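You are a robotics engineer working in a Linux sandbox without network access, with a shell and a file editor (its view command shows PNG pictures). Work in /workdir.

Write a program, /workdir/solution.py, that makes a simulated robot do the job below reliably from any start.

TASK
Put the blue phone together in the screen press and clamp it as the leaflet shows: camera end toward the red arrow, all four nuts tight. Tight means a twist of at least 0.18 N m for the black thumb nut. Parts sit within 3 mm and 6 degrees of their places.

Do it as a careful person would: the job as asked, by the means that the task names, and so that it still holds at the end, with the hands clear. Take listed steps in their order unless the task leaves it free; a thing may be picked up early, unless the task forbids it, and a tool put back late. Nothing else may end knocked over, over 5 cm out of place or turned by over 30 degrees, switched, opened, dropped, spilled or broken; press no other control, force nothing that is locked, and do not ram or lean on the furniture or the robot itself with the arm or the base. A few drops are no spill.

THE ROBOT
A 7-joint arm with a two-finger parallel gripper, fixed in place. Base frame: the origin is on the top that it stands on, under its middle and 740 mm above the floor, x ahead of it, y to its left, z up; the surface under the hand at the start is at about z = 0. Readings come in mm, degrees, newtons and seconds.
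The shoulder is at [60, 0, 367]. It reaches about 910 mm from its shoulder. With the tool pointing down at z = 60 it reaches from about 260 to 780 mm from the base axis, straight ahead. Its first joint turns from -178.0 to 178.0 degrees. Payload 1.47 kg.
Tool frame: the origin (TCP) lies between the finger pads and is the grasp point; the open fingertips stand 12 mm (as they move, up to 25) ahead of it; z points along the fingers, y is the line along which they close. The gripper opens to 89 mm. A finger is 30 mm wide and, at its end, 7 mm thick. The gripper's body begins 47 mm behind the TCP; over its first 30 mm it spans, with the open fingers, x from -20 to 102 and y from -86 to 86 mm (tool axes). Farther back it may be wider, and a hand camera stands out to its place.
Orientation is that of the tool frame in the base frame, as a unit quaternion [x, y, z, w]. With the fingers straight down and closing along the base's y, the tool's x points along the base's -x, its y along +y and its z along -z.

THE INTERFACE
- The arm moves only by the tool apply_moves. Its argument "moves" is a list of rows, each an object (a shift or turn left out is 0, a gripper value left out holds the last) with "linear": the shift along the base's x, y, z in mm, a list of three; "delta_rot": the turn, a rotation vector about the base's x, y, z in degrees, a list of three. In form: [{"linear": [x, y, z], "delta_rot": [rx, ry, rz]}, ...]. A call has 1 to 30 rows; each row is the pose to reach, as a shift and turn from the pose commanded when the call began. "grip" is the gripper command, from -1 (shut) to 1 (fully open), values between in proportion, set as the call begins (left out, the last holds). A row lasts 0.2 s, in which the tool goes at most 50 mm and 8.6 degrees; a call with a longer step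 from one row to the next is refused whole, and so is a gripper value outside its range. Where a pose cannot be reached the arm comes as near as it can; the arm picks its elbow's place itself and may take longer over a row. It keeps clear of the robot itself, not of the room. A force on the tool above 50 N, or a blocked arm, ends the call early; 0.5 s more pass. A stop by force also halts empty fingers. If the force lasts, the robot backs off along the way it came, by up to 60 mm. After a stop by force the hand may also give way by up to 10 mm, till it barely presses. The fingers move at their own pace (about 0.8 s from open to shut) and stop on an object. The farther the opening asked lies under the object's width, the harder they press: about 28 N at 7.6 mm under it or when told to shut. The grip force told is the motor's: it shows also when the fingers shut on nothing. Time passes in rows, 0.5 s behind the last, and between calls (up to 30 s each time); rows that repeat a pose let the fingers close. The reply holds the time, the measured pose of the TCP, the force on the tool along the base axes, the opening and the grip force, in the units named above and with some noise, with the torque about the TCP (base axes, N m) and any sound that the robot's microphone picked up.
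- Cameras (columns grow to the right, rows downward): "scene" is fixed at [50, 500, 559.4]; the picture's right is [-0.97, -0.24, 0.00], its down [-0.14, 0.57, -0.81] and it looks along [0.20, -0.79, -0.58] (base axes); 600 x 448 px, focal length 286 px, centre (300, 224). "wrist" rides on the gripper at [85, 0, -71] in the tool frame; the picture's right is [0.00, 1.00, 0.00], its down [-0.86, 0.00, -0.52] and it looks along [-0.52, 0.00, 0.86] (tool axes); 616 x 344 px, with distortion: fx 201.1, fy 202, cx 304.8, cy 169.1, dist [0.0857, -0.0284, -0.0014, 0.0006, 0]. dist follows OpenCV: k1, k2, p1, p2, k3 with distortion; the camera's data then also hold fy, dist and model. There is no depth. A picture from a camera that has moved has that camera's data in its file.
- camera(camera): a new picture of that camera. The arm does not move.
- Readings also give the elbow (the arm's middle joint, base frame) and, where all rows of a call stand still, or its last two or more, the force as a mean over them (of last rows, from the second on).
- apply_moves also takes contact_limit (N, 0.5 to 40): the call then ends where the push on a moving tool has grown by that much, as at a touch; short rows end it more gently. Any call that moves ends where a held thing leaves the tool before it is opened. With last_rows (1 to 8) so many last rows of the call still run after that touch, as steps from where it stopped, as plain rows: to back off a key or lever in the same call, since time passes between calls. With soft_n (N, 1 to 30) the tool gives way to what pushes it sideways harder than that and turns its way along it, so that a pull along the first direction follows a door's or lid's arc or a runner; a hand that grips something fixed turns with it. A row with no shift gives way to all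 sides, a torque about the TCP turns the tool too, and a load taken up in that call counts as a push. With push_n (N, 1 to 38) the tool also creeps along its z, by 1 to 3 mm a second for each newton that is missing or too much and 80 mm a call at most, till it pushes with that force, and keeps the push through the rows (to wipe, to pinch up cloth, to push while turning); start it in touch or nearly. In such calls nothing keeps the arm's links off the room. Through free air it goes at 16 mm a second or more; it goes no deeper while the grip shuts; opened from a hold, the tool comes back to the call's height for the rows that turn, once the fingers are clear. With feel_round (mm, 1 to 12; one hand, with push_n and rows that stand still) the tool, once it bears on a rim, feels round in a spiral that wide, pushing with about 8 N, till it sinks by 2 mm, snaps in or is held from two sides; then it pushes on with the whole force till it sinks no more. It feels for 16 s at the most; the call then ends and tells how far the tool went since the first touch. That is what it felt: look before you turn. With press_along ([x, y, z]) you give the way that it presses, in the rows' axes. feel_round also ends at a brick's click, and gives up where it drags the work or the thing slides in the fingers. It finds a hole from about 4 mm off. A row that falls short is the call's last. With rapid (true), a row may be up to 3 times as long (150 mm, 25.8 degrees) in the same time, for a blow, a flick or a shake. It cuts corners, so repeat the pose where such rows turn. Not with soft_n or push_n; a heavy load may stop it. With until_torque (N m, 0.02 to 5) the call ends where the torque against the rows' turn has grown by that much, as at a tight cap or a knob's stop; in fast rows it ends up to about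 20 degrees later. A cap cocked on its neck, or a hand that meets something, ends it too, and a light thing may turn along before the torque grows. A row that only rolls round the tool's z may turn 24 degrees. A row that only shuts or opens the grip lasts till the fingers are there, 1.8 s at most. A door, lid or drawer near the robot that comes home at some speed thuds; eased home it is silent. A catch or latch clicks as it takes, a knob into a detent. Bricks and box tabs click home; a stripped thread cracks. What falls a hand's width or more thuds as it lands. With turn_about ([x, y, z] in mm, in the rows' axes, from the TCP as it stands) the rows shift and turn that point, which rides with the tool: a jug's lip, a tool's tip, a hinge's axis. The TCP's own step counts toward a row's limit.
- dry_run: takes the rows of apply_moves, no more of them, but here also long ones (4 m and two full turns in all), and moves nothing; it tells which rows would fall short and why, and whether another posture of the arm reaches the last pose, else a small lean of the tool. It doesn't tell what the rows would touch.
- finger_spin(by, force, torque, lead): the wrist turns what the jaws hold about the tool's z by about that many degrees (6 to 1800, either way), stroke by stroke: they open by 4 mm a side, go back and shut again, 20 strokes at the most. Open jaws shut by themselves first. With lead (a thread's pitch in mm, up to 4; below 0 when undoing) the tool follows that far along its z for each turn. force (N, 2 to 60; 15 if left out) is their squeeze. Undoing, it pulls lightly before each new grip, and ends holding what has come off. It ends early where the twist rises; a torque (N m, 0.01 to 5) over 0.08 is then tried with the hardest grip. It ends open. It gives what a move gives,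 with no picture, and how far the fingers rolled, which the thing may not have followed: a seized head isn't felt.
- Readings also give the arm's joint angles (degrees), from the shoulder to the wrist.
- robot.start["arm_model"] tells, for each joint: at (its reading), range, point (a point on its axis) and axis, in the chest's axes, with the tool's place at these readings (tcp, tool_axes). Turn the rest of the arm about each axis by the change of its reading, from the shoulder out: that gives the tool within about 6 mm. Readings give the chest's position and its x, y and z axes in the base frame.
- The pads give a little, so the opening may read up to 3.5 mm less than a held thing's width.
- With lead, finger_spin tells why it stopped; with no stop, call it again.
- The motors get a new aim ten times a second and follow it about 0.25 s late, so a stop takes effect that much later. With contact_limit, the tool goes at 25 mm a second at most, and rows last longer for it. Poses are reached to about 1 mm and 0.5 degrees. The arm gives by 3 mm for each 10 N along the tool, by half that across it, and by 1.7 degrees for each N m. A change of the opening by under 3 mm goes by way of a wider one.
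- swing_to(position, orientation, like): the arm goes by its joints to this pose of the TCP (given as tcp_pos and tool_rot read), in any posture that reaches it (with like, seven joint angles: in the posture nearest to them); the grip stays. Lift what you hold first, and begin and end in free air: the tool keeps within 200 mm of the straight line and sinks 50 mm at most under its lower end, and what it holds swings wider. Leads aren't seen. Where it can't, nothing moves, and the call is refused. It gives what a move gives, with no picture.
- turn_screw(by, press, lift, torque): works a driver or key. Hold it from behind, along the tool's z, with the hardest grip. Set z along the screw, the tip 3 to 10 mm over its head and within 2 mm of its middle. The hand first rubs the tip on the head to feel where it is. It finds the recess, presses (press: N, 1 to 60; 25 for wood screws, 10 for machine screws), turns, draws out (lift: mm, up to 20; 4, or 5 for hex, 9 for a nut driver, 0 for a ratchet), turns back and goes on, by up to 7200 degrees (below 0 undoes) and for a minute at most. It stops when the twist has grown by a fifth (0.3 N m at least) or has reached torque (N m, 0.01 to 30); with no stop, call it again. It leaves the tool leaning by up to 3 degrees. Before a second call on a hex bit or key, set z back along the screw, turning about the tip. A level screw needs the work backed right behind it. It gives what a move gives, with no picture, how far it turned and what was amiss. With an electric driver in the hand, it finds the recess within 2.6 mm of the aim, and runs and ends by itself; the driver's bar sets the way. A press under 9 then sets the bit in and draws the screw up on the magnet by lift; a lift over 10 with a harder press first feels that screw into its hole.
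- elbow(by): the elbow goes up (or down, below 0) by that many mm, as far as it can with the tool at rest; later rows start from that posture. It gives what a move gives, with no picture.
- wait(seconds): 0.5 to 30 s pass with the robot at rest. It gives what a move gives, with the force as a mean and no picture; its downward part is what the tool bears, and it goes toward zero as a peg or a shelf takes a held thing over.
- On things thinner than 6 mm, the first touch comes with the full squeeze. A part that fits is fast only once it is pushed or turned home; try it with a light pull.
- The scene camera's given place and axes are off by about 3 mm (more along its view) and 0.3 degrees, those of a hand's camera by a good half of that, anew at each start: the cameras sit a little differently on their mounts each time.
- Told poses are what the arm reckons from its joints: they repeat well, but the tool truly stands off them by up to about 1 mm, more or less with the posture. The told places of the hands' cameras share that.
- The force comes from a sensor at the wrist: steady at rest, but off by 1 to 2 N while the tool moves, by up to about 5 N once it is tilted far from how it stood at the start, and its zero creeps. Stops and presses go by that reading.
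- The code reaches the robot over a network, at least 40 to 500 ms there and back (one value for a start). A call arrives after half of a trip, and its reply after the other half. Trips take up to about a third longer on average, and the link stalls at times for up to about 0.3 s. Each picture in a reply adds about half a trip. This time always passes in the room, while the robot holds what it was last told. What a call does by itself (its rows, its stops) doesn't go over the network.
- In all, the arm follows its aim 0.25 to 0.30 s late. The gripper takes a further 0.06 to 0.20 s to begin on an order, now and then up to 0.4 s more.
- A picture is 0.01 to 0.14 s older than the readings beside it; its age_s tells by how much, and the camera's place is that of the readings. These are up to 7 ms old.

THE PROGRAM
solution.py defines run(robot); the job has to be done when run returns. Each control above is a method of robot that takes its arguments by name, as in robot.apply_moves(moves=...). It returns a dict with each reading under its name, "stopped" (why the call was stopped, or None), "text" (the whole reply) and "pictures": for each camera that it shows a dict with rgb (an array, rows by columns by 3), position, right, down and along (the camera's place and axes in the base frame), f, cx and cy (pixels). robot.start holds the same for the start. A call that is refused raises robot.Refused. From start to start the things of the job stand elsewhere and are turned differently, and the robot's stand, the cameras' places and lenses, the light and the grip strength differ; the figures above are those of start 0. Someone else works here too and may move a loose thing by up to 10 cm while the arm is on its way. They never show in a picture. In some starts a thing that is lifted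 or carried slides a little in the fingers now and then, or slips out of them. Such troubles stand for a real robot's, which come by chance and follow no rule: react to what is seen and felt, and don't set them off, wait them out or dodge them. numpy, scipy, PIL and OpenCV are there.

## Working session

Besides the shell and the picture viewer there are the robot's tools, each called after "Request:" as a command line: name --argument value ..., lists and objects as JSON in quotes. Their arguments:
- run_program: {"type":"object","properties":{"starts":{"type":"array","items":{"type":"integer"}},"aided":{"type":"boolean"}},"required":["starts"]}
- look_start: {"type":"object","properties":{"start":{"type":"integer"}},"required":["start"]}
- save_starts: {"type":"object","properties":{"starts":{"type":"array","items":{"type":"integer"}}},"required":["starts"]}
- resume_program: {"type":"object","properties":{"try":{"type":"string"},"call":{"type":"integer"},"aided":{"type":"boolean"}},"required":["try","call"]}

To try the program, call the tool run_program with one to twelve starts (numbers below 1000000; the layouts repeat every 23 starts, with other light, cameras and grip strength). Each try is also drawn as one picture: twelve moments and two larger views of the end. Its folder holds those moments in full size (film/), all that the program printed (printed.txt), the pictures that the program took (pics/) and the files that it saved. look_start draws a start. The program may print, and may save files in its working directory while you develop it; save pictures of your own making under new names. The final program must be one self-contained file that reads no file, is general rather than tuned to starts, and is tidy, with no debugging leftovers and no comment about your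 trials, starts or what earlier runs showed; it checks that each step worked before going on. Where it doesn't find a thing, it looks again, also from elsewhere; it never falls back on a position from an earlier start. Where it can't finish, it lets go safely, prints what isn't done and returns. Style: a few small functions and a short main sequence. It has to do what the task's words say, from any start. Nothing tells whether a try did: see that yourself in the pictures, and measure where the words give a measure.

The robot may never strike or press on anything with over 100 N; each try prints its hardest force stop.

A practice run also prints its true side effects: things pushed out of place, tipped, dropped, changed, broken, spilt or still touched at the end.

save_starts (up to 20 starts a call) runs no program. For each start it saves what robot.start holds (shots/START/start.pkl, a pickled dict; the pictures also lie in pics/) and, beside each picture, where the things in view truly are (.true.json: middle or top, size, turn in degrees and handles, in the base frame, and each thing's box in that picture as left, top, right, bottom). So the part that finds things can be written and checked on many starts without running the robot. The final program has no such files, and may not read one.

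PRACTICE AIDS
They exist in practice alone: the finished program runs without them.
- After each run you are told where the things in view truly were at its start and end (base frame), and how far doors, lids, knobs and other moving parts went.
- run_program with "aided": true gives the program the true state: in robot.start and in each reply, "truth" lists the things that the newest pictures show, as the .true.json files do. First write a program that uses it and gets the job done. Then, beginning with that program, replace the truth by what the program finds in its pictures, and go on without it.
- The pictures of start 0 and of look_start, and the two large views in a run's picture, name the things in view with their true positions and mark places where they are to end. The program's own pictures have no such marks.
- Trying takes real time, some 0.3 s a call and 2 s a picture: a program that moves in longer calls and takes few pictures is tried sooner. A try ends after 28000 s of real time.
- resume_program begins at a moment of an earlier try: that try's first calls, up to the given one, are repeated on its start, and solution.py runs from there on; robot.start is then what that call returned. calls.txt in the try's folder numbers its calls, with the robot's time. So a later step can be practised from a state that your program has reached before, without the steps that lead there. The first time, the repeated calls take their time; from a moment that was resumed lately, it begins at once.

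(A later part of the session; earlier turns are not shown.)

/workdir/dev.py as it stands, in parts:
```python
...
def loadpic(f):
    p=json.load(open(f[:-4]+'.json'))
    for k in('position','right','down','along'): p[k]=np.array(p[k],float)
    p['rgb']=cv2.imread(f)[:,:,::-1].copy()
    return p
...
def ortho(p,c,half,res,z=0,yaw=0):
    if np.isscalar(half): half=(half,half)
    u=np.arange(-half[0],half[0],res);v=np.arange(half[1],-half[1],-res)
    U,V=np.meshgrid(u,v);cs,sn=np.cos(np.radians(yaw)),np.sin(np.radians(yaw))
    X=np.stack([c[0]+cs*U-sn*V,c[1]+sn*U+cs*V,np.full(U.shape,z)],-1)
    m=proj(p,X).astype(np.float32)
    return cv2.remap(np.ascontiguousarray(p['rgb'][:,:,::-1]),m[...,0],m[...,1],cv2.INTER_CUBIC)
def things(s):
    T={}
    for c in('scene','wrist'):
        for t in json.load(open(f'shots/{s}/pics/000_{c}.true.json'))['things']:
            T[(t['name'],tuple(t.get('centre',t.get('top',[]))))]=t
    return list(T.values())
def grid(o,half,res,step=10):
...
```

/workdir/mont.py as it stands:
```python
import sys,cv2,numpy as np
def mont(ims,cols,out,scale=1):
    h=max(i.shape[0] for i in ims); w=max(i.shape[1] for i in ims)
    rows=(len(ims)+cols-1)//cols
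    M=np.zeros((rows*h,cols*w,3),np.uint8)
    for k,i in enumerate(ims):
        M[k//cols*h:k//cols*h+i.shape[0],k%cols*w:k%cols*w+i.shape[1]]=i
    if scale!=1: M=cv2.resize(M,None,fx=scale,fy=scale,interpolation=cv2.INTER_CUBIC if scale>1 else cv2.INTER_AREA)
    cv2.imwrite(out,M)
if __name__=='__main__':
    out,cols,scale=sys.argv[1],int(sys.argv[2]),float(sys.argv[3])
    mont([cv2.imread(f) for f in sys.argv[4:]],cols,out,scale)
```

```bash
cd /workdir && cat base_probe.py exp_common.py dev.py; ls runs; cat t2.py
```

```text
import numpy as np, cv2, pickle
from scipy.spatial.transform import Rotation as Rot
np.set_printoptions(precision=2,suppress=True,linewidth=160)
def Rz(a): return Rot.from_euler('z',a,degrees=True).as_matrix()
def Ry(a): return Rot.from_euler('y',a,degrees=True).as_matrix()
def Rx(a): return Rot.from_euler('x',a,degrees=True).as_matrix()
DOWN=np.diag([1.,-1,-1])   # yaw = direction of tool x (camera side)
CAM=np.array([85.,0,-71])
def wrap(a): return (a+180)%360-180
def to_c(p,R):
    az=np.degrees(np.arctan2(p[1],p[0]-60)); z=R[:,2]
    ax=np.cross([0,0,-1],z); s=np.linalg.norm(ax); rv=ax/max(s,1e-9)*np.degrees(np.arctan2(s,-z[2]))
    R0=Rot.from_rotvec(-rv,degrees=True).as_matrix()@R
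    return np.r_[np.hypot(p[0]-60,p[1]),az,p[2],wrap(np.degrees(np.arctan2(R0[1,0],R0[0,0]))-az),(Rz(-az)@rv)[:2]]
def from_c(c):
    return np.array([60,0,c[2]])+Rz(c[1])@[c[0],0,0],Rz(c[1])@Rot.from_rotvec([c[4],c[5],0],degrees=True).as_matrix()@Rz(c[3])@DOWN
class Arm:
    def __init__(s,robot):
        s.r=robot; s.last=robot.start; s.sync()
    def sync(s):
        s.p=np.array(s.last['tcp_pos']); s.R=Rot.from_quat(s.last['tool_rot']).as_matrix()
    def send(s,poses,**kw):
        for k in range(0,len(poses),30):
            ch=poses[k:k+30]
            rows=[dict(linear=list(p-s.p),delta_rot=list(Rot.from_matrix(R@s.R.T).as_rotvec(degrees=True))) for p,R in ch]
            s.last=s.r.apply_moves(moves=rows,**kw)
            s.p,s.R=ch[-1]
            if s.last['stopped'] or 'commanded pose' in s.last['text']:
                s.sync(); break
        return s.last
    def go(s,p,R=None,step=40,hold=0,**kw):
        R=s.R if R is None else R
        p=np.array(p,float)
        d=p-s.p; rv=Rot.from_matrix(R@s.R.T).as_rotvec(degrees=True)
        n=int(max(1,np.ceil(np.linalg.norm(d)/step),np.ceil(np.linalg.norm(rv)/8)))
        return s.send([(s.p+d*(i+1)/n,Rot.from_rotvec(rv*(i+1)/n,degrees=True).as_matrix()@s.R) for i in range(n)]+[(p,R)]*hold,**kw)
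    def arc(s,p,R,**kw):
        a=to_c(s.p,s.R);b=to_c(np.array(p,float),R);d=b-a
        n=int(max(1,np.ceil(np.linalg.norm([d[0],np.radians(d[1])*max(a[0],b[0]),d[2]])/45),np.ceil((abs(d[1]+d[3])+np.linalg.norm(d[4:])+abs(d[1])*.7)/8)))
        return s.send([from_c(a+d*(i+1)/n) for i in range(n)],**kw)
    def pic(s,c='wrist'):
        return s.r.camera(camera=c)
    def say(s,t=''):
        r=s.last;print(t,r['time_s'],r['tcp_pos'],'F',r['wrist_force'],'M',r['moment'],'op',r['opening'],r['finger_force'],r['text'].split('chest axes')[1].split('\n',1)[1:])
def tip(op): return -30+np.sqrt(55**2-(op/2-9)**2)
def G(op): return op/44.5-1
PC=np.array([240.7,-354.5,0]);PY=-90
def P(x,y,z=0): return PC+Rz(PY)@[x,y,z]
def settle(a,p,n=3):
    for k in range(n):
        e=np.array(p)-a.last['tcp_pos']
        if np.linalg.norm(e)<.25: break
        a.go(a.p+e)
def pick(a,xy,yaw,w,zt,sq=8,m=12):
    R=Rz(yaw)@DOWN
    a.arc([*(np.array(xy)-(Rz(yaw)@[45,0,0])[:2]),120],R,grip=G(w+m));a.pic()
    a.go([*xy,120]);p=[*xy,tip(w)+zt];a.go([*xy,p[2]+22]);a.go(p,step=8,contact_limit=6);settle(a,p)
    a.go(a.p,grip=G(w-sq),hold=3);a.say('grip')
    a.go([*xy,130]);a.pic()
def place(a,xy,yaw,z,w,hov=15,feel=False,m=7,lim=4,rel=True):
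    R=Rz(yaw)@DOWN
    a.arc([*xy[:2],130],R);p=[*xy[:2],z+hov];a.go(p);settle(a,p);a.pic()
    a.go(a.p-[0,0,hov+3],step=2,contact_limit=lim);a.say(f'down want {z:.1f}')
    if feel and a.last['tcp_pos'][2]>z+2:
        a.go(a.p,hold=2,push_n=8,feel_round=3);a.say('feel');a.sync()
    if not rel: return
    a.go(a.p,grip=G(w+m),hold=3);a.say('open')
    a.go([*a.p[:2],130]);a.pic()
import json,pickle,glob,os,numpy as np,cv2
from scipy.spatial.transform import Rotation as Rot
from mont import mont
np.set_printoptions(precision=2,suppress=True,linewidth=160)
def loadpic(f):
    p=json.load(open(f[:-4]+'.json'))
    for k in('position','right','down','along'): p[k]=np.array(p[k],float)
    p['rgb']=cv2.imread(f)[:,:,::-1].copy()
    return p
def K(p): return np.array([[p['f'],0,p['cx']],[0,p.get('fy',p['f']),p['cy']],[0,0,1]])
def RC(p): return np.array([p['right'],p['down'],p['along']])
def proj(p,X):
    X=np.asarray(X,float); c=(X-p['position'])@RC(p).T
    z=np.maximum(c[...,2],1e-3); x=c[...,0]/z;y=c[...,1]/z
    k1,k2,p1,p2,k3=p.get('dist',[0]*5)
    r2=np.minimum(x*x+y*y,3.6); f=1+k1*r2+k2*r2*r2
    xd=x*f+2*p1*x*y+p2*(r2+2*x*x); yd=y*f+p1*(r2+2*y*y)+2*p2*x*y
    return np.stack([p['f']*xd+p['cx'],p.get('fy',p['f'])*yd+p['cy']],-1)
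def ray(p,uv):
    uv=np.asarray(uv,float).reshape(-1,1,2)
    n=cv2.undistortPointsIter(uv,K(p),np.array(p.get('dist',[0]*5),float),None,None,(3,50,1e-6)).reshape(-1,2)
    return np.c_[n,np.ones(len(n))]@RC(p)
def onz(p,uv,z=0):
    d=ray(p,uv); return p['position']+d*((z-p['position'][2])/d[:,2:3])
def tri(ps,uvs):
    A=np.zeros((3,3));b=np.zeros(3)
    for p,uv in zip(ps,uvs):
        d=ray(p,uv)[0];d/=np.linalg.norm(d);M=np.eye(3)-np.outer(d,d);A+=M;b+=M@p['position']
    return np.linalg.solve(A,b)
def ortho(p,c,half,res,z=0,yaw=0):
    if np.isscalar(half): half=(half,half)
    u=np.arange(-half[0],half[0],res);v=np.arange(half[1],-half[1],-res)
    U,V=np.meshgrid(u,v);cs,sn=np.cos(np.radians(yaw)),np.sin(np.radians(yaw))
    X=np.stack([c[0]+cs*U-sn*V,c[1]+sn*U+cs*V,np.full(U.shape,z)],-1)
    m=proj(p,X).astype(np.float32)
    return cv2.remap(np.ascontiguousarray(p['rgb'][:,:,::-1]),m[...,0],m[...,1],cv2.INTER_CUBIC)
def things(s):
    T={}
    for c in('scene','wrist'):
        for t in json.load(open(f'shots/{s}/pics/000_{c}.true.json'))['things']:
            T[(t['name'],tuple(t.get('centre',t.get('top',[]))))]=t
    return list(T.values())
def grid(o,half,res,step=10):
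    if np.isscalar(half): half=(half,half)
    o=o.copy();g=o.copy()
    for x in range(-int(half[0]//step)*step,int(half[0])+1,step):
        u=int(round((x+half[0])/res));cv2.line(g,(u,0),(u,o.shape[0]),(0,255,0),1);cv2.putText(o,str(x),(u+2,12),0,.4,(0,255,255),1)
    for y in range(-int(half[1]//step)*step,int(half[1])+1,step):
        v=int(round((half[1]-y)/res));cv2.line(g,(0,v),(o.shape[1],v),(0,255,0),1);cv2.putText(o,str(y),(2,v-2),0,.4,(0,255,255),1)
    return cv2.addWeighted(o,.8,g,.2,0)
002_start1
004_start11
005_start11
006_start23
006_start24
006_start25
007_start11
008_start11
009_start11
from dev import *
exec(open('src/a_geom.py').read())
from ba import adj
from scipy.optimize import least_squares
def samp(img,uv): return cv2.remap(img,uv.astype(np.float32),None,cv2.INTER_CUBIC,borderMode=cv2.BORDER_REPLICATE)
def measure(p,X,T,w):
    u=proj(p,X);t=proj(p,X+T)-u;t/=norm(t,axis=1)[:,None];n=t[:,::-1]*[1,-1]
    s=np.arange(-w-1.5,w+1.6,.5)
    if 'img' not in p: p['img']=cv2.GaussianBlur(p['rgb'].astype(np.float32),(0,0),.6)
    I=sum(samp(p['img'],u[:,None]+s[:,None]*n[:,None]+k*t[:,None]) for k in(-1,0,1))/3
    g=norm(I[:,2:]-I[:,:-2],axis=2);c=g[:,1:-1];s=s[2:-2]
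    sc=np.where((c>=g[:,2:])&(c>=g[:,:-2]),np.sqrt(c),0)*np.exp(-(s/w)**2)
    k=sc.argmax(1);i=np.arange(len(k));a,b,d=g[i,k],g[i,k+1],g[i,k+2]
    off=s[k]+.25*(a-d)/np.minimum(a-2*b+d,-1e-6)
    ok=(sc.max(1)>0)&(u[:,0]>4)&(u[:,0]<611)&(u[:,1]>4)&((u[:,1]<186)|((abs(u[:,0]-307)<45)&(u[:,1]<300)))
    return u+np.where(ok,off,0)[:,None]*n,n,np.clip((b-4)/15,0,1)*ok
def press(d):
    L,W,px,py,qx,qy,ox,oy,sh,tp,a0,a1,aw,pd,ph,od,td=d
    S=[Slab(0,0,L,W,6,-.01,0)]
    for a,b in CORNERS:
        S+=[disc(a*px,b*py,pd,0,ph),disc(a*qx,b*qy,pd,0,ph),disc(a*ox,b*oy,od,0,sh),disc(a*ox,b*oy,td,sh,tp)]
    return S,[(a0,-aw,0),(a1,0,0),(a0,aw,0)]
def fitall(P,mk,d0,T0,cal,freecal,step=3,freed=None):
    d=np.array(d0,float);x=np.zeros(6);cal=np.array(cal,float);nd=len(d)
    def shape(d): S,poly=mk(d);return Shape(*S,step=step,polygon=poly)
    dv=np.zeros((len(P),6))
    for w in (3,2,1.5,1.5,1,1):
        sh=shape(d);T=nudge(T0,x);obs=[]
        S0,poly0=mk(d)
        for k,p in enumerate(P):
            q=adj(p,cal);Tk=nudge(T,dv[k]);X,D=sh.edges(carry(inv(Tk),q['position']))
            uv,n,wt=measure(q,carry(Tk,X),D@Tk[:3,:3].T,w)
            own=np.argmin([np.hypot(s.outline_distance(X),np.maximum(0,np.maximum(X[:,2]-s.top,s.foot-X[:,2]))) for s in S0],0)
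            onp=np.array([abs(S0[o].outline_distance(xx))>.01 for o,xx in zip(own,X)])
            J=np.zeros((len(X),3,nd))
            for j in range(nd):
                S1,poly1=mk(d+np.eye(nd)[j])
                for o,(a,b) in enumerate(zip(S0,S1)):
                    m=(own==o)&~onp;Y=X[m]
                    J[m,:,j]=np.c_[b.x+(Y[:,0]-a.x)*b.length/a.length,b.y+(Y[:,1]-a.y)*b.width/a.width,b.top+(Y[:,2]-a.top)*(b.top-b.foot)/max(a.top-a.foot,1e-6)]-Y
                if onp.any():
                    B=np.c_[X[onp,:2],np.ones(onp.sum())]@inv(np.c_[np.array(poly0)[:,:2],np.ones(3)]);J[onp,:,j]=B@np.array(poly1)-X[onp]
            m=wt>0;obs.append((X[m],J[m],uv[m],n[m],wt[m]))
        def one(k,v,e):
            X,J,uv,n,wt=obs[k]
            return ((proj(adj(P[k],v[6:18]),carry(nudge(nudge(T0,v[:6]),e),X+J@(v[18:]-d)))-uv)*n).sum(1)
        v=np.r_[x,cal,d];nv=len(v);N=nv+6*len(P)
        for it in range(3):
            H=np.zeros((N,N));g=np.zeros(N);rs=[]
            for k in range(len(P)):
                r=one(k,v,dv[k]);rs.append(r)
                Jk=np.array([(one(k,v+1e-3*e,dv[k])-r)*1e3 for e in np.eye(nv)]+[(one(k,v,dv[k]+1e-3*e)-r)*1e3 for e in np.eye(6)]).T
                W=obs[k][4]/(1+(r/(.3*w))**2)/.5**2;ix=np.r_[:nv,nv+6*k:nv+6*k+6]
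                H[np.ix_(ix,ix)]+=Jk.T@(Jk*W[:,None]);g[ix]+=Jk.T@(W*r)
            pr=1/np.r_[[50]*3,[5]*3,np.where(freecal,5,1e-4),np.where(freed,5,1e-4) if freed is not None else [5]*nd]**2
            pv=np.tile(1/np.array([.3,.3,.3,.07,.07,.07])**2,len(P))
            H+=np.diag(np.r_[pr,pv]);g[nv:]+=pv*dv.ravel()
            st=-np.linalg.solve(H,g);v=v+st[:nv];dv=dv+st[nv:].reshape(-1,6)
        x,cal,d=v[:6],v[6:18],v[18:]
    print('pose',twist(nudge(T0,x)),'\ncal',cal,'\ndims',d,'med',np.median(abs(np.concatenate(rs))))
    return nudge(T0,x),cal,dv
if __name__=='__main__':
    fs=sorted(glob.glob('runs/005_start11/pics/*_wrist.png'))[9:19]+sorted(glob.glob('runs/004_start11/pics/*_wrist.png'))[14:18]+[sorted(glob.glob('runs/007_start11/pics/*_wrist.png'))[k] for k in (17,29,30)]
    P=[loadpic(f) for f in fs]
    d0=[202,111,52,35.7,67,20.5,86,40,26,49,79.5,97.5,10.5,5,9,12,6]
    c0=[-0.3,0.7,-1.3,0,0.1,0.13,0,0,-.5,-.5,0,0]
    for fc in ([1]*6+[0]*6,[1]*12):
        T,cal,dv=fitall(P,press,d0,at(241,-354.5,11.5,-90),c0,fc)
    print(np.c_[dv,[p['position'] for p in P],[np.degrees(np.arctan2(p['right'][1],p['right'][0])) for p in P]])
```

View /workdir/start0/pics/000_scene.png

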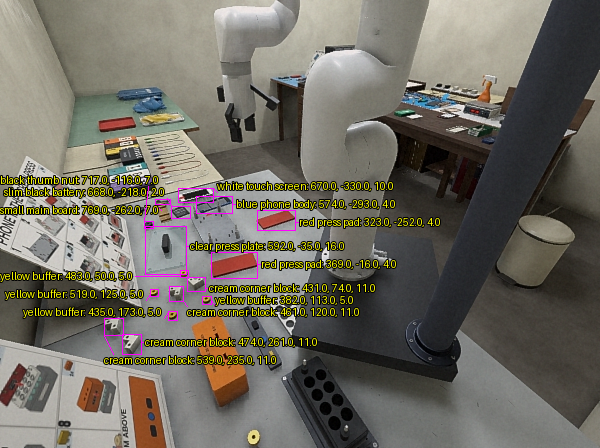

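```bash
cd /workdir && python3 -c "
from dev import *
d=pickle.load(open('shots/0/start.pkl','rb'))
for k,v in d.items():
    if k!='pictures': print(k,':',str(v)[:1500])
for k,v in d['pictures'].items(): print(k,{a:b for a,b in v.items() if a!='rgb'})
for t in things(0): print(t)
"; ls tmp | head -80; ls pics
```

```text
stopped : None
text : time_s: 0.0
tcp_pos: [405.6, -254.5, 293.4]
tool_rot: [0.0, 1.0, 0.0, 0.0]
wrist_force: [0.0, 0.0, 0.0]
moment: [0.0, 0.0, 0.0]
opening: 88.8
finger_force: 0.1
joint angles: [-41.9, -5.5, 5.4, 128.8, 0.6, 56.7, 143.1]
elbow: [81.1, -12.1, 664.1]
chest position: [-0.1, -0.1, 367.0]
chest axes: [[1.0, 0.0, 0.0], [0.0, 1.0, 0.0], [0.0, 0.0, 1.0]]
time_s : 0.0
tcp_pos : [405.6, -254.5, 293.4]
tool_rot : [0.0, 1.0, 0.0, 0.0]
wrist_force : [0.0, 0.0, 0.0]
moment : [0.0, 0.0, 0.0]
opening : 88.8
finger_force : 0.1
joint angles : [-41.9, -5.5, 5.4, 128.8, 0.6, 56.7, 143.1]
elbow : [81.1, -12.1, 664.1]
chest position : [-0.1, -0.1, 367.0]
chest axes : [[1.0, 0.0, 0.0], [0.0, 1.0, 0.0], [0.0, 0.0, 1.0]]
arm_model : {'at': [-41.94, -5.5, 5.43, 128.77, 0.62, 56.7, 143.12], 'range': [[-175.0, 175.0], [-116.0, 118.0], [-175.0, 175.0], [-3.0, 181.0], [-175.0, 175.0], [-95.0, 178.0], [-175.0, 175.0]], 'point': [[60.0, 0.0, 0.0], [60.0, 0.0, 0.0], [39.1, 18.8, 291.7], [81.1, -12.3, 296.7], [344.7, -209.0, 173.5], [344.7, -209.0, 173.5], [405.5, -254.6, 76.5]], 'axis': [[0.0, 0.0, 1.0], [0.6683, 0.7439, 0.0], [-0.0713, 0.0641, 0.9954], [0.5953, 0.8034, -0.0091], [0.6686, -0.5016, -0.5489], [0.6001, 0.7999, 0.0], [0.0, -0.0001, -1.0]], 'slides': [False, False, False, False, False, False, False], 'tcp': [405.5, -254.6, -73.3], 'tool_axes': [[-1.0, 0.0, 0.0], [0.0, 1.0, -0.0001], [0.0, -0.0001, -1.0]]}
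scene {'position': array([ 50. , 500. , 559.4]), 'right': array([-0.97, -0.24,  0.  ]), 'down': array([-0.14,  0.57, -0.81]), 'along': array([ 0.2 , -0.79, -0.58]), 'f': 285.9, 'cx': 300.0, 'cy': 224.0, 'age_s': 0.1}
wrist {'position': array([ 320.3, -254.2,  364.2]), 'right': array([-0.,  1., -0.]), 'down': array([0.86, 0.  , 0.52]), 'along': array([ 0.52, -0.  , -0.86]), 'f': 201.1, 'cx': 304.8, 'cy': 169.1, 'fy': 202.0, 'dist': array([ 0.09, -0.03, -0.  ,  0.  ,  0.  ]), 'model': 'radial', 'age_s': 0.03}
{'name': 'cream corner block', 'centre': [431.0, 74.0, 11.0], 'size': [28.0, 28.0, 22.0], 'yaw': 61.0, 'tilt': 0, 'foot_top_z': [0.0, 22.0], 'box': [487, 102, 518, 128]}
{'name': 'cream corner block', 'centre': [474.0, 261.0, 11.0], 'size': [28.0, 28.0, 22.0], 'yaw': -175.0, 'tilt': 0, 'foot_top_z': [0.0, 22.0], 'box': [574, 128, 612, 149]}
{'name': 'cream corner block', 'centre': [461.0, 120.0, 11.0], 'size': [28.0, 28.0, 22.0], 'yaw': -156.0, 'tilt': 0, 'foot_top_z': [0.0, 22.0], 'box': [503, 119, 533, 144]}
{'name': 'cream corner block', 'centre': [539.0, 235.0, 11.0], 'size': [28.0, 28.0, 22.0], 'yaw': -149.0, 'tilt': 0, 'foot_top_z': [0.0, 22.0], 'box': [543, 159, 572, 181]}
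{'name': 'red press pad', 'centre': [323.0, -252.0, 4.0], 'size': [120.0, 57.0, 8.0], 'yaw': 44.0, 'tilt': 0, 'foot_top_z': [0.0, 8.0], 'box': [262, -14, 348, 89]}
{'name': 'red press pad', 'centre': [369.0, -16.0, 4.0], 'size': [120.0, 57.0, 8.0], 'yaw': -145.0, 'tilt': 0, 'foot_top_z': [0.0, 8.0], 'box': [423, 24, 487, 117]}
{'name': 'blue phone body', 'centre': [574.0, -293.0, 4.0], 'size': [120.0, 57.0, 8.0], 'yaw': 50.0, 'tilt': 0, 'foot_top_z': [0.0, 8.0], 'box': [257, 158, 315, 203]}
{'name': 'small main board', 'centre': [769.0, -262.0, 7.0], 'size': [36.0, 51.0, 5.0], 'yaw': -54.0, 'tilt': 16, 'foot_top_z': [0.0, 15.0], 'box': [291, 236, 312, 249]}
{'name': 'slim black battery', 'centre': [668.0, -218.0, 2.0], 'size': [62.0, 46.0, 5.0], 'yaw': -36.0, 'tilt': 0, 'foot_top_z': [0.0, 5.0], 'box': [305, 201, 335, 225]}
{'name': 'white touch screen', 'centre': [670.0, -330.0, 10.0], 'size': [120.0, 57.0, 2.0], 'yaw': 45.0, 'tilt': 0, 'foot_top_z': [9.0, 12.0], 'box': [247, 197, 298, 234]}
{'name': 'clear press plate', 'centre': [592.0, -35.0, 16.0], 'size': [194.0, 104.0, 32.0], 'yaw': -58.0, 'tilt': 0, 'foot_top_z': [0.0, 32.0], 'box': [355, 149, 460, 221]}
{'name': 'yellow buffer', 'centre': [483.0, 50.0, 5.0], 'size': [18.0, 18.0, 9.0], 'yaw': -89.0, 'tilt': 0, 'foot_top_z': [0.0, 9.0], 'box': [461, 137, 474, 148]}
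{'name': 'yellow buffer', 'centre': [519.0, 125.0, 5.0], 'size': [18.0, 18.0, 9.0], 'yaw': -112.0, 'tilt': 0, 'foot_top_z': [0.0, 9.0], 'box': [493, 154, 508, 165]}
{'name': 'yellow buffer', 'centre': [435.0, 173.0, 5.0], 'size': [18.0, 18.0, 9.0], 'yaw': -120.0, 'tilt': 0, 'foot_top_z': [0.0, 9.0], 'box': [546, 110, 563, 121]}
{'name': 'yellow buffer', 'centre': [382.0, 113.0, 5.0], 'size': [18.0, 18.0, 9.0], 'yaw': -13.0, 'tilt': 0, 'foot_top_z': [0.0, 9.0], 'box': [528, 76, 546, 89]}
{'name': 'black thumb nut', 'centre': [717.0, -116.0, 7.0], 'size': [26.0, 26.0, 14.0], 'yaw': -140.0, 'tilt': 0, 'foot_top_z': [0.0, 14.0], 'box': [354, 225, 366, 235]}
a.png
b.png
c.png
```

```bash
cd /workdir && ls runs/006_start23/pics | head -20; python3 -c "
from dev import *
ims=[cv2.imread(f) for s in (23,24,25) for f in sorted(glob.glob(f'runs/006_start{s}/pics/*_wrist.png'))[1:5]]
mont(ims,3,'tmp/a.png')
"; cat mont.py
```

```text
000_scene.json
000_scene.png
000_wrist.json
000_wrist.png
006_wrist.json
006_wrist.png
009_wrist.json
009_wrist.png
011_wrist.json
011_wrist.png
014_wrist.json
014_wrist.png
import sys,cv2,numpy as np
def mont(ims,cols,out,scale=1):
    h=max(i.shape[0] for i in ims); w=max(i.shape[1] for i in ims)
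    rows=(len(ims)+cols-1)//cols
    M=np.zeros((rows*h,cols*w,3),np.uint8)
    for k,i in enumerate(ims):
        M[k//cols*h:k//cols*h+i.shape[0],k%cols*w:k%cols*w+i.shape[1]]=i
    if scale!=1: M=cv2.resize(M,None,fx=scale,fy=scale,interpolation=cv2.INTER_CUBIC if scale>1 else cv2.INTER_AREA)
    cv2.imwrite(out,M)
if __name__=='__main__':
    out,cols,scale=sys.argv[1],int(sys.argv[2]),float(sys.argv[3])
    mont([cv2.imread(f) for f in sys.argv[4:]],cols,out,scale)
```

View /workdir/tmp/a.png

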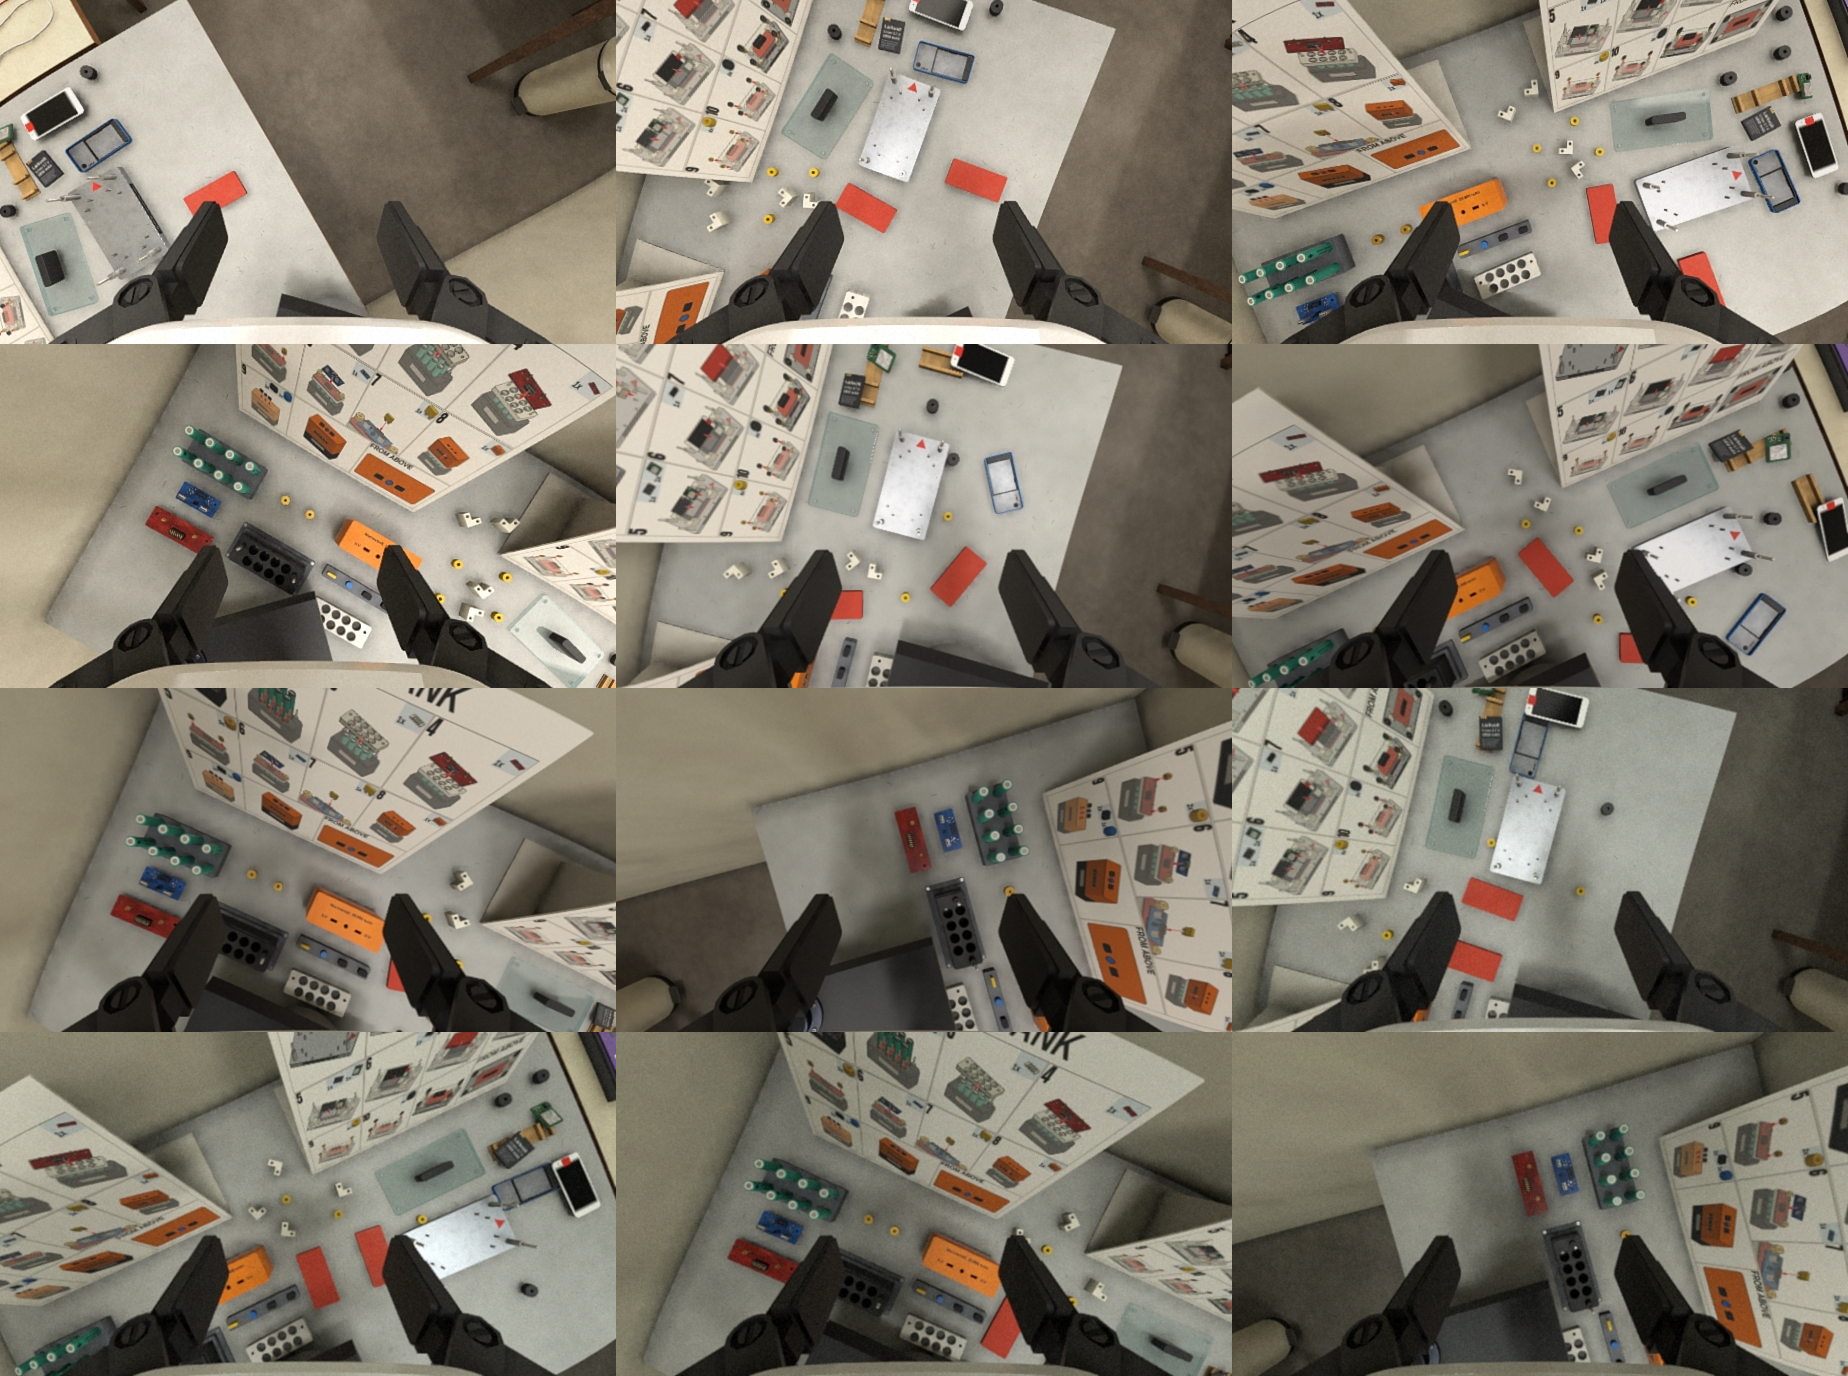

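```bash
cd /workdir && python3 -c "
from dev import *
ims=[]
for f,z in (('shots/0/pics/000_scene.png',100),('shots/11/pics/000_scene.png',100),('runs/006_start23/pics/014_wrist.png',100),('runs/006_start24/pics/014_wrist.png',100)):
    if not os.path.exists(f): f=sorted(glob.glob(os.path.dirname(f)+'/*wrist.png'))[4]
    p=loadpic(f);ims.append(grid((255*(ortho(p,(0,50),300,1,z)/255)**.6).astype('u1'),300,1,50))
PR=pickle.load(open('press.pkl','rb'))
im=np.zeros((600,600,3),'u1')
col={'block':(200,200,200),'pad':(0,0,255),'body':(255,0,0),'board':(0,255,0),'battery':(255,0,255),'screen':(255,255,255),'plate':(255,255,0),'buffer':(0,255,255),'nut':(0,128,255)}
for s in range(23):
    x,y,a=PR[s];R=Rot.from_euler('z',-a,degrees=True).as_matrix()
    b=R@[60-x,-y,0];print(s,np.round([x,y,a]),'J1 in press frame',b[:2].round(),pickle.load(open(f'shots/{s}/start.pkl','rb'))['tcp_pos'])
    cv2.putText(im,str(s),(int(300+b[0]*.6),int(300-b[1]*.6)),0,.4,(0,200,0))
    for t in things(s):
        k=t['name'].split()[-1]
        if k in col and 'centre' in t:
            q=R@(np.array(t['centre'])-[x,y,0]);cv2.circle(im,(int(300+q[0]*.6),int(300-q[1]*.6)),2,col[k],-1)
ims.append(grid(im,500,1/.6,100))
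mont(ims,3,'tmp/a.png')
"; head -c 1500 runs/009_start11/printed.txt; cat runs/009_start11/pics/$(ls runs/009_start11/pics | grep json | sed -n 6p)
```

```text
0 [ 488. -154.  315.] J1 in press frame [-411. -194.] [405.6, -254.5, 293.4]
1 [ 186. -404.  270.] J1 in press frame [-404. -126.] [292.9, -237.5, 349.6]
2 [ 192. -404.  270.] J1 in press frame [-404. -132.] [45.4, -419.5, 358.4]
3 [244. 137. 270.] J1 in press frame [ 137. -184.] [459.3, 272.5, 282.4]
4 [419. -78. 315.] J1 in press frame [-309. -199.] [445.8, 294.2, 327.4]
5 [ 488. -150.  315.] J1 in press frame [-409. -197.] [240.6, -268.0, 327.8]
6 [ 489. -153.  315.] J1 in press frame [-412. -195.] [352.0, -168.7, 312.5]
7 [422. -83. 315.] J1 in press frame [-314. -198.] [334.8, -263.3, 339.7]
8 [420. -82. 315.] J1 in press frame [-312. -196.] [431.9, -166.6, 360.6]
9 [ 188. -400.  270.] J1 in press frame [-400. -128.] [287.9, -331.7, 358.0]
10 [419. -82. 315.] J1 in press frame [-312. -196.] [325.8, -304.3, 272.5]
11 [ 239. -351.  270.] J1 in press frame [-351. -179.] [213.2, -302.1, 286.9]
12 [ 451. -119.  315.] J1 in press frame [-360. -193.] [354.8, -273.7, 293.1]
13 [ 421. -153.  315.] J1 in press frame [-363. -147.] [267.7, -258.0, 276.9]
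14 [420. -83. 315.] J1 in press frame [-313. -196.] [461.3, -33.6, 279.3]
15 [455. 241.   0.] J1 in press frame [-395. -241.] [341.0, 249.0, 268.0]
16 [ 489. -155.  315.] J1 in press frame [-413. -194.] [486.7, -219.8, 294.8]
17 [ 184. -404.  270.] J1 in press frame [-404. -124.] [305.3, -199.9, 347.9]
18 [ 456. -116.  315.] J1 in press frame [-362. -198.] [458.1, 66.5, 305.3]
19 [ 387. -114.  315.] J1 in press frame [-311. -150.] [480.3, 233.6, 262.0]
20 [ 190. -354.  270.] J1 in press frame [-354. -130.] [181.0, -473.9, 275.4]
21 [ 453. -118.  315.] J1 in press frame [-361. -195.] [455.9, -82.1, 324.5]
22 [ 489. -152.  315.] J1 in press frame [-411. -196.] [453.9, -89.0, 282.8]
[300, -30, 22, 0, 0, 0] 0.16 ['stopped', 'text', 'every row is in reach', 'truth', 'pictures'] every row is in reach
[170, -30, 22, 0, 0, 0] 0.24  every row is in reach
[150, -30, 22, 0, 0, 0] 0.48  every row is in reach
[150, 0, 22, 0, 0, 0] 0.32  every row is in reach
[130, 10, 22, 0, 0, 15] 0.13  every row is in reach
[190, -30, 60, 0, 0, 0] 0.15  every row is in reach
[190, -30, 100, 0, 0, 0] 0.19  every row is in reach
[725, -30, 22, 0, 0, 0] 0.44  would fall short: row 1 (row 1: the arm is stretched; short by 8.0 mm and 0.0 degrees; no clear posture reaches the last pose from here; it does with the tool turned by [-7.0, -13.0, 0.0] degrees about the base axes)
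[715, -30, 22, 0, 0, 0] 0.16  every row is in reach
[810, -30, 25, 0, 0, -30] 0.15  every row is in reach
grip 15.8 [240.0, -605.9, 26.6] F [0.2, -0.3, 0.1] M [0.06, 0.04, 0.0] op 56.6 22.1 []
down want 22.4 27.1 [111.1, -354.3, 21.5] F [0.2, -0.1, 0.6] M [0.05, 0.05, 0.0] op 56.6 22.3 ["stopped in row 7: the force on the tool changed by as much as was asked; the commanded pose now lies on the row's line, as far along as the tool got"]
open 28.8 [111.0, -354.3, 21.5] F [0.1, -0.1, 0.1] M [0.03, 0.01, 0.0] op 63.8 0.0 []
grip 41.4 [396.8, -354.4, 39.3] F [0.2, -0.3, 0.2] M [-0.07, 0.01, -0.01] op 16.0 16.3 []
down want 77.5 52.8 [240.4, -354.5, 77.8] F [0.1, -0.2, -1.9] M [0.04, 0.01, 0.01] op 16.0 16.3 ["stopped in row 17: the force on the tool changed by as much as was asked; the commanded pose now lies on the ro{"position": [110.5, -438.9, 200.6], "right": [-1.0, 0.0008, -0.0001], "down": [0.0006, 0.8563, 0.5165], "along": [0.0005, 0.5165, -0.8563], "f": 201.1, "cx": 304.8, "cy": 169.1, "fy": 202.0, "dist": [0.0857, -0.0284, -0.0014, 0.0006, 0], "model": "radial", "age_s": 0.061}
```

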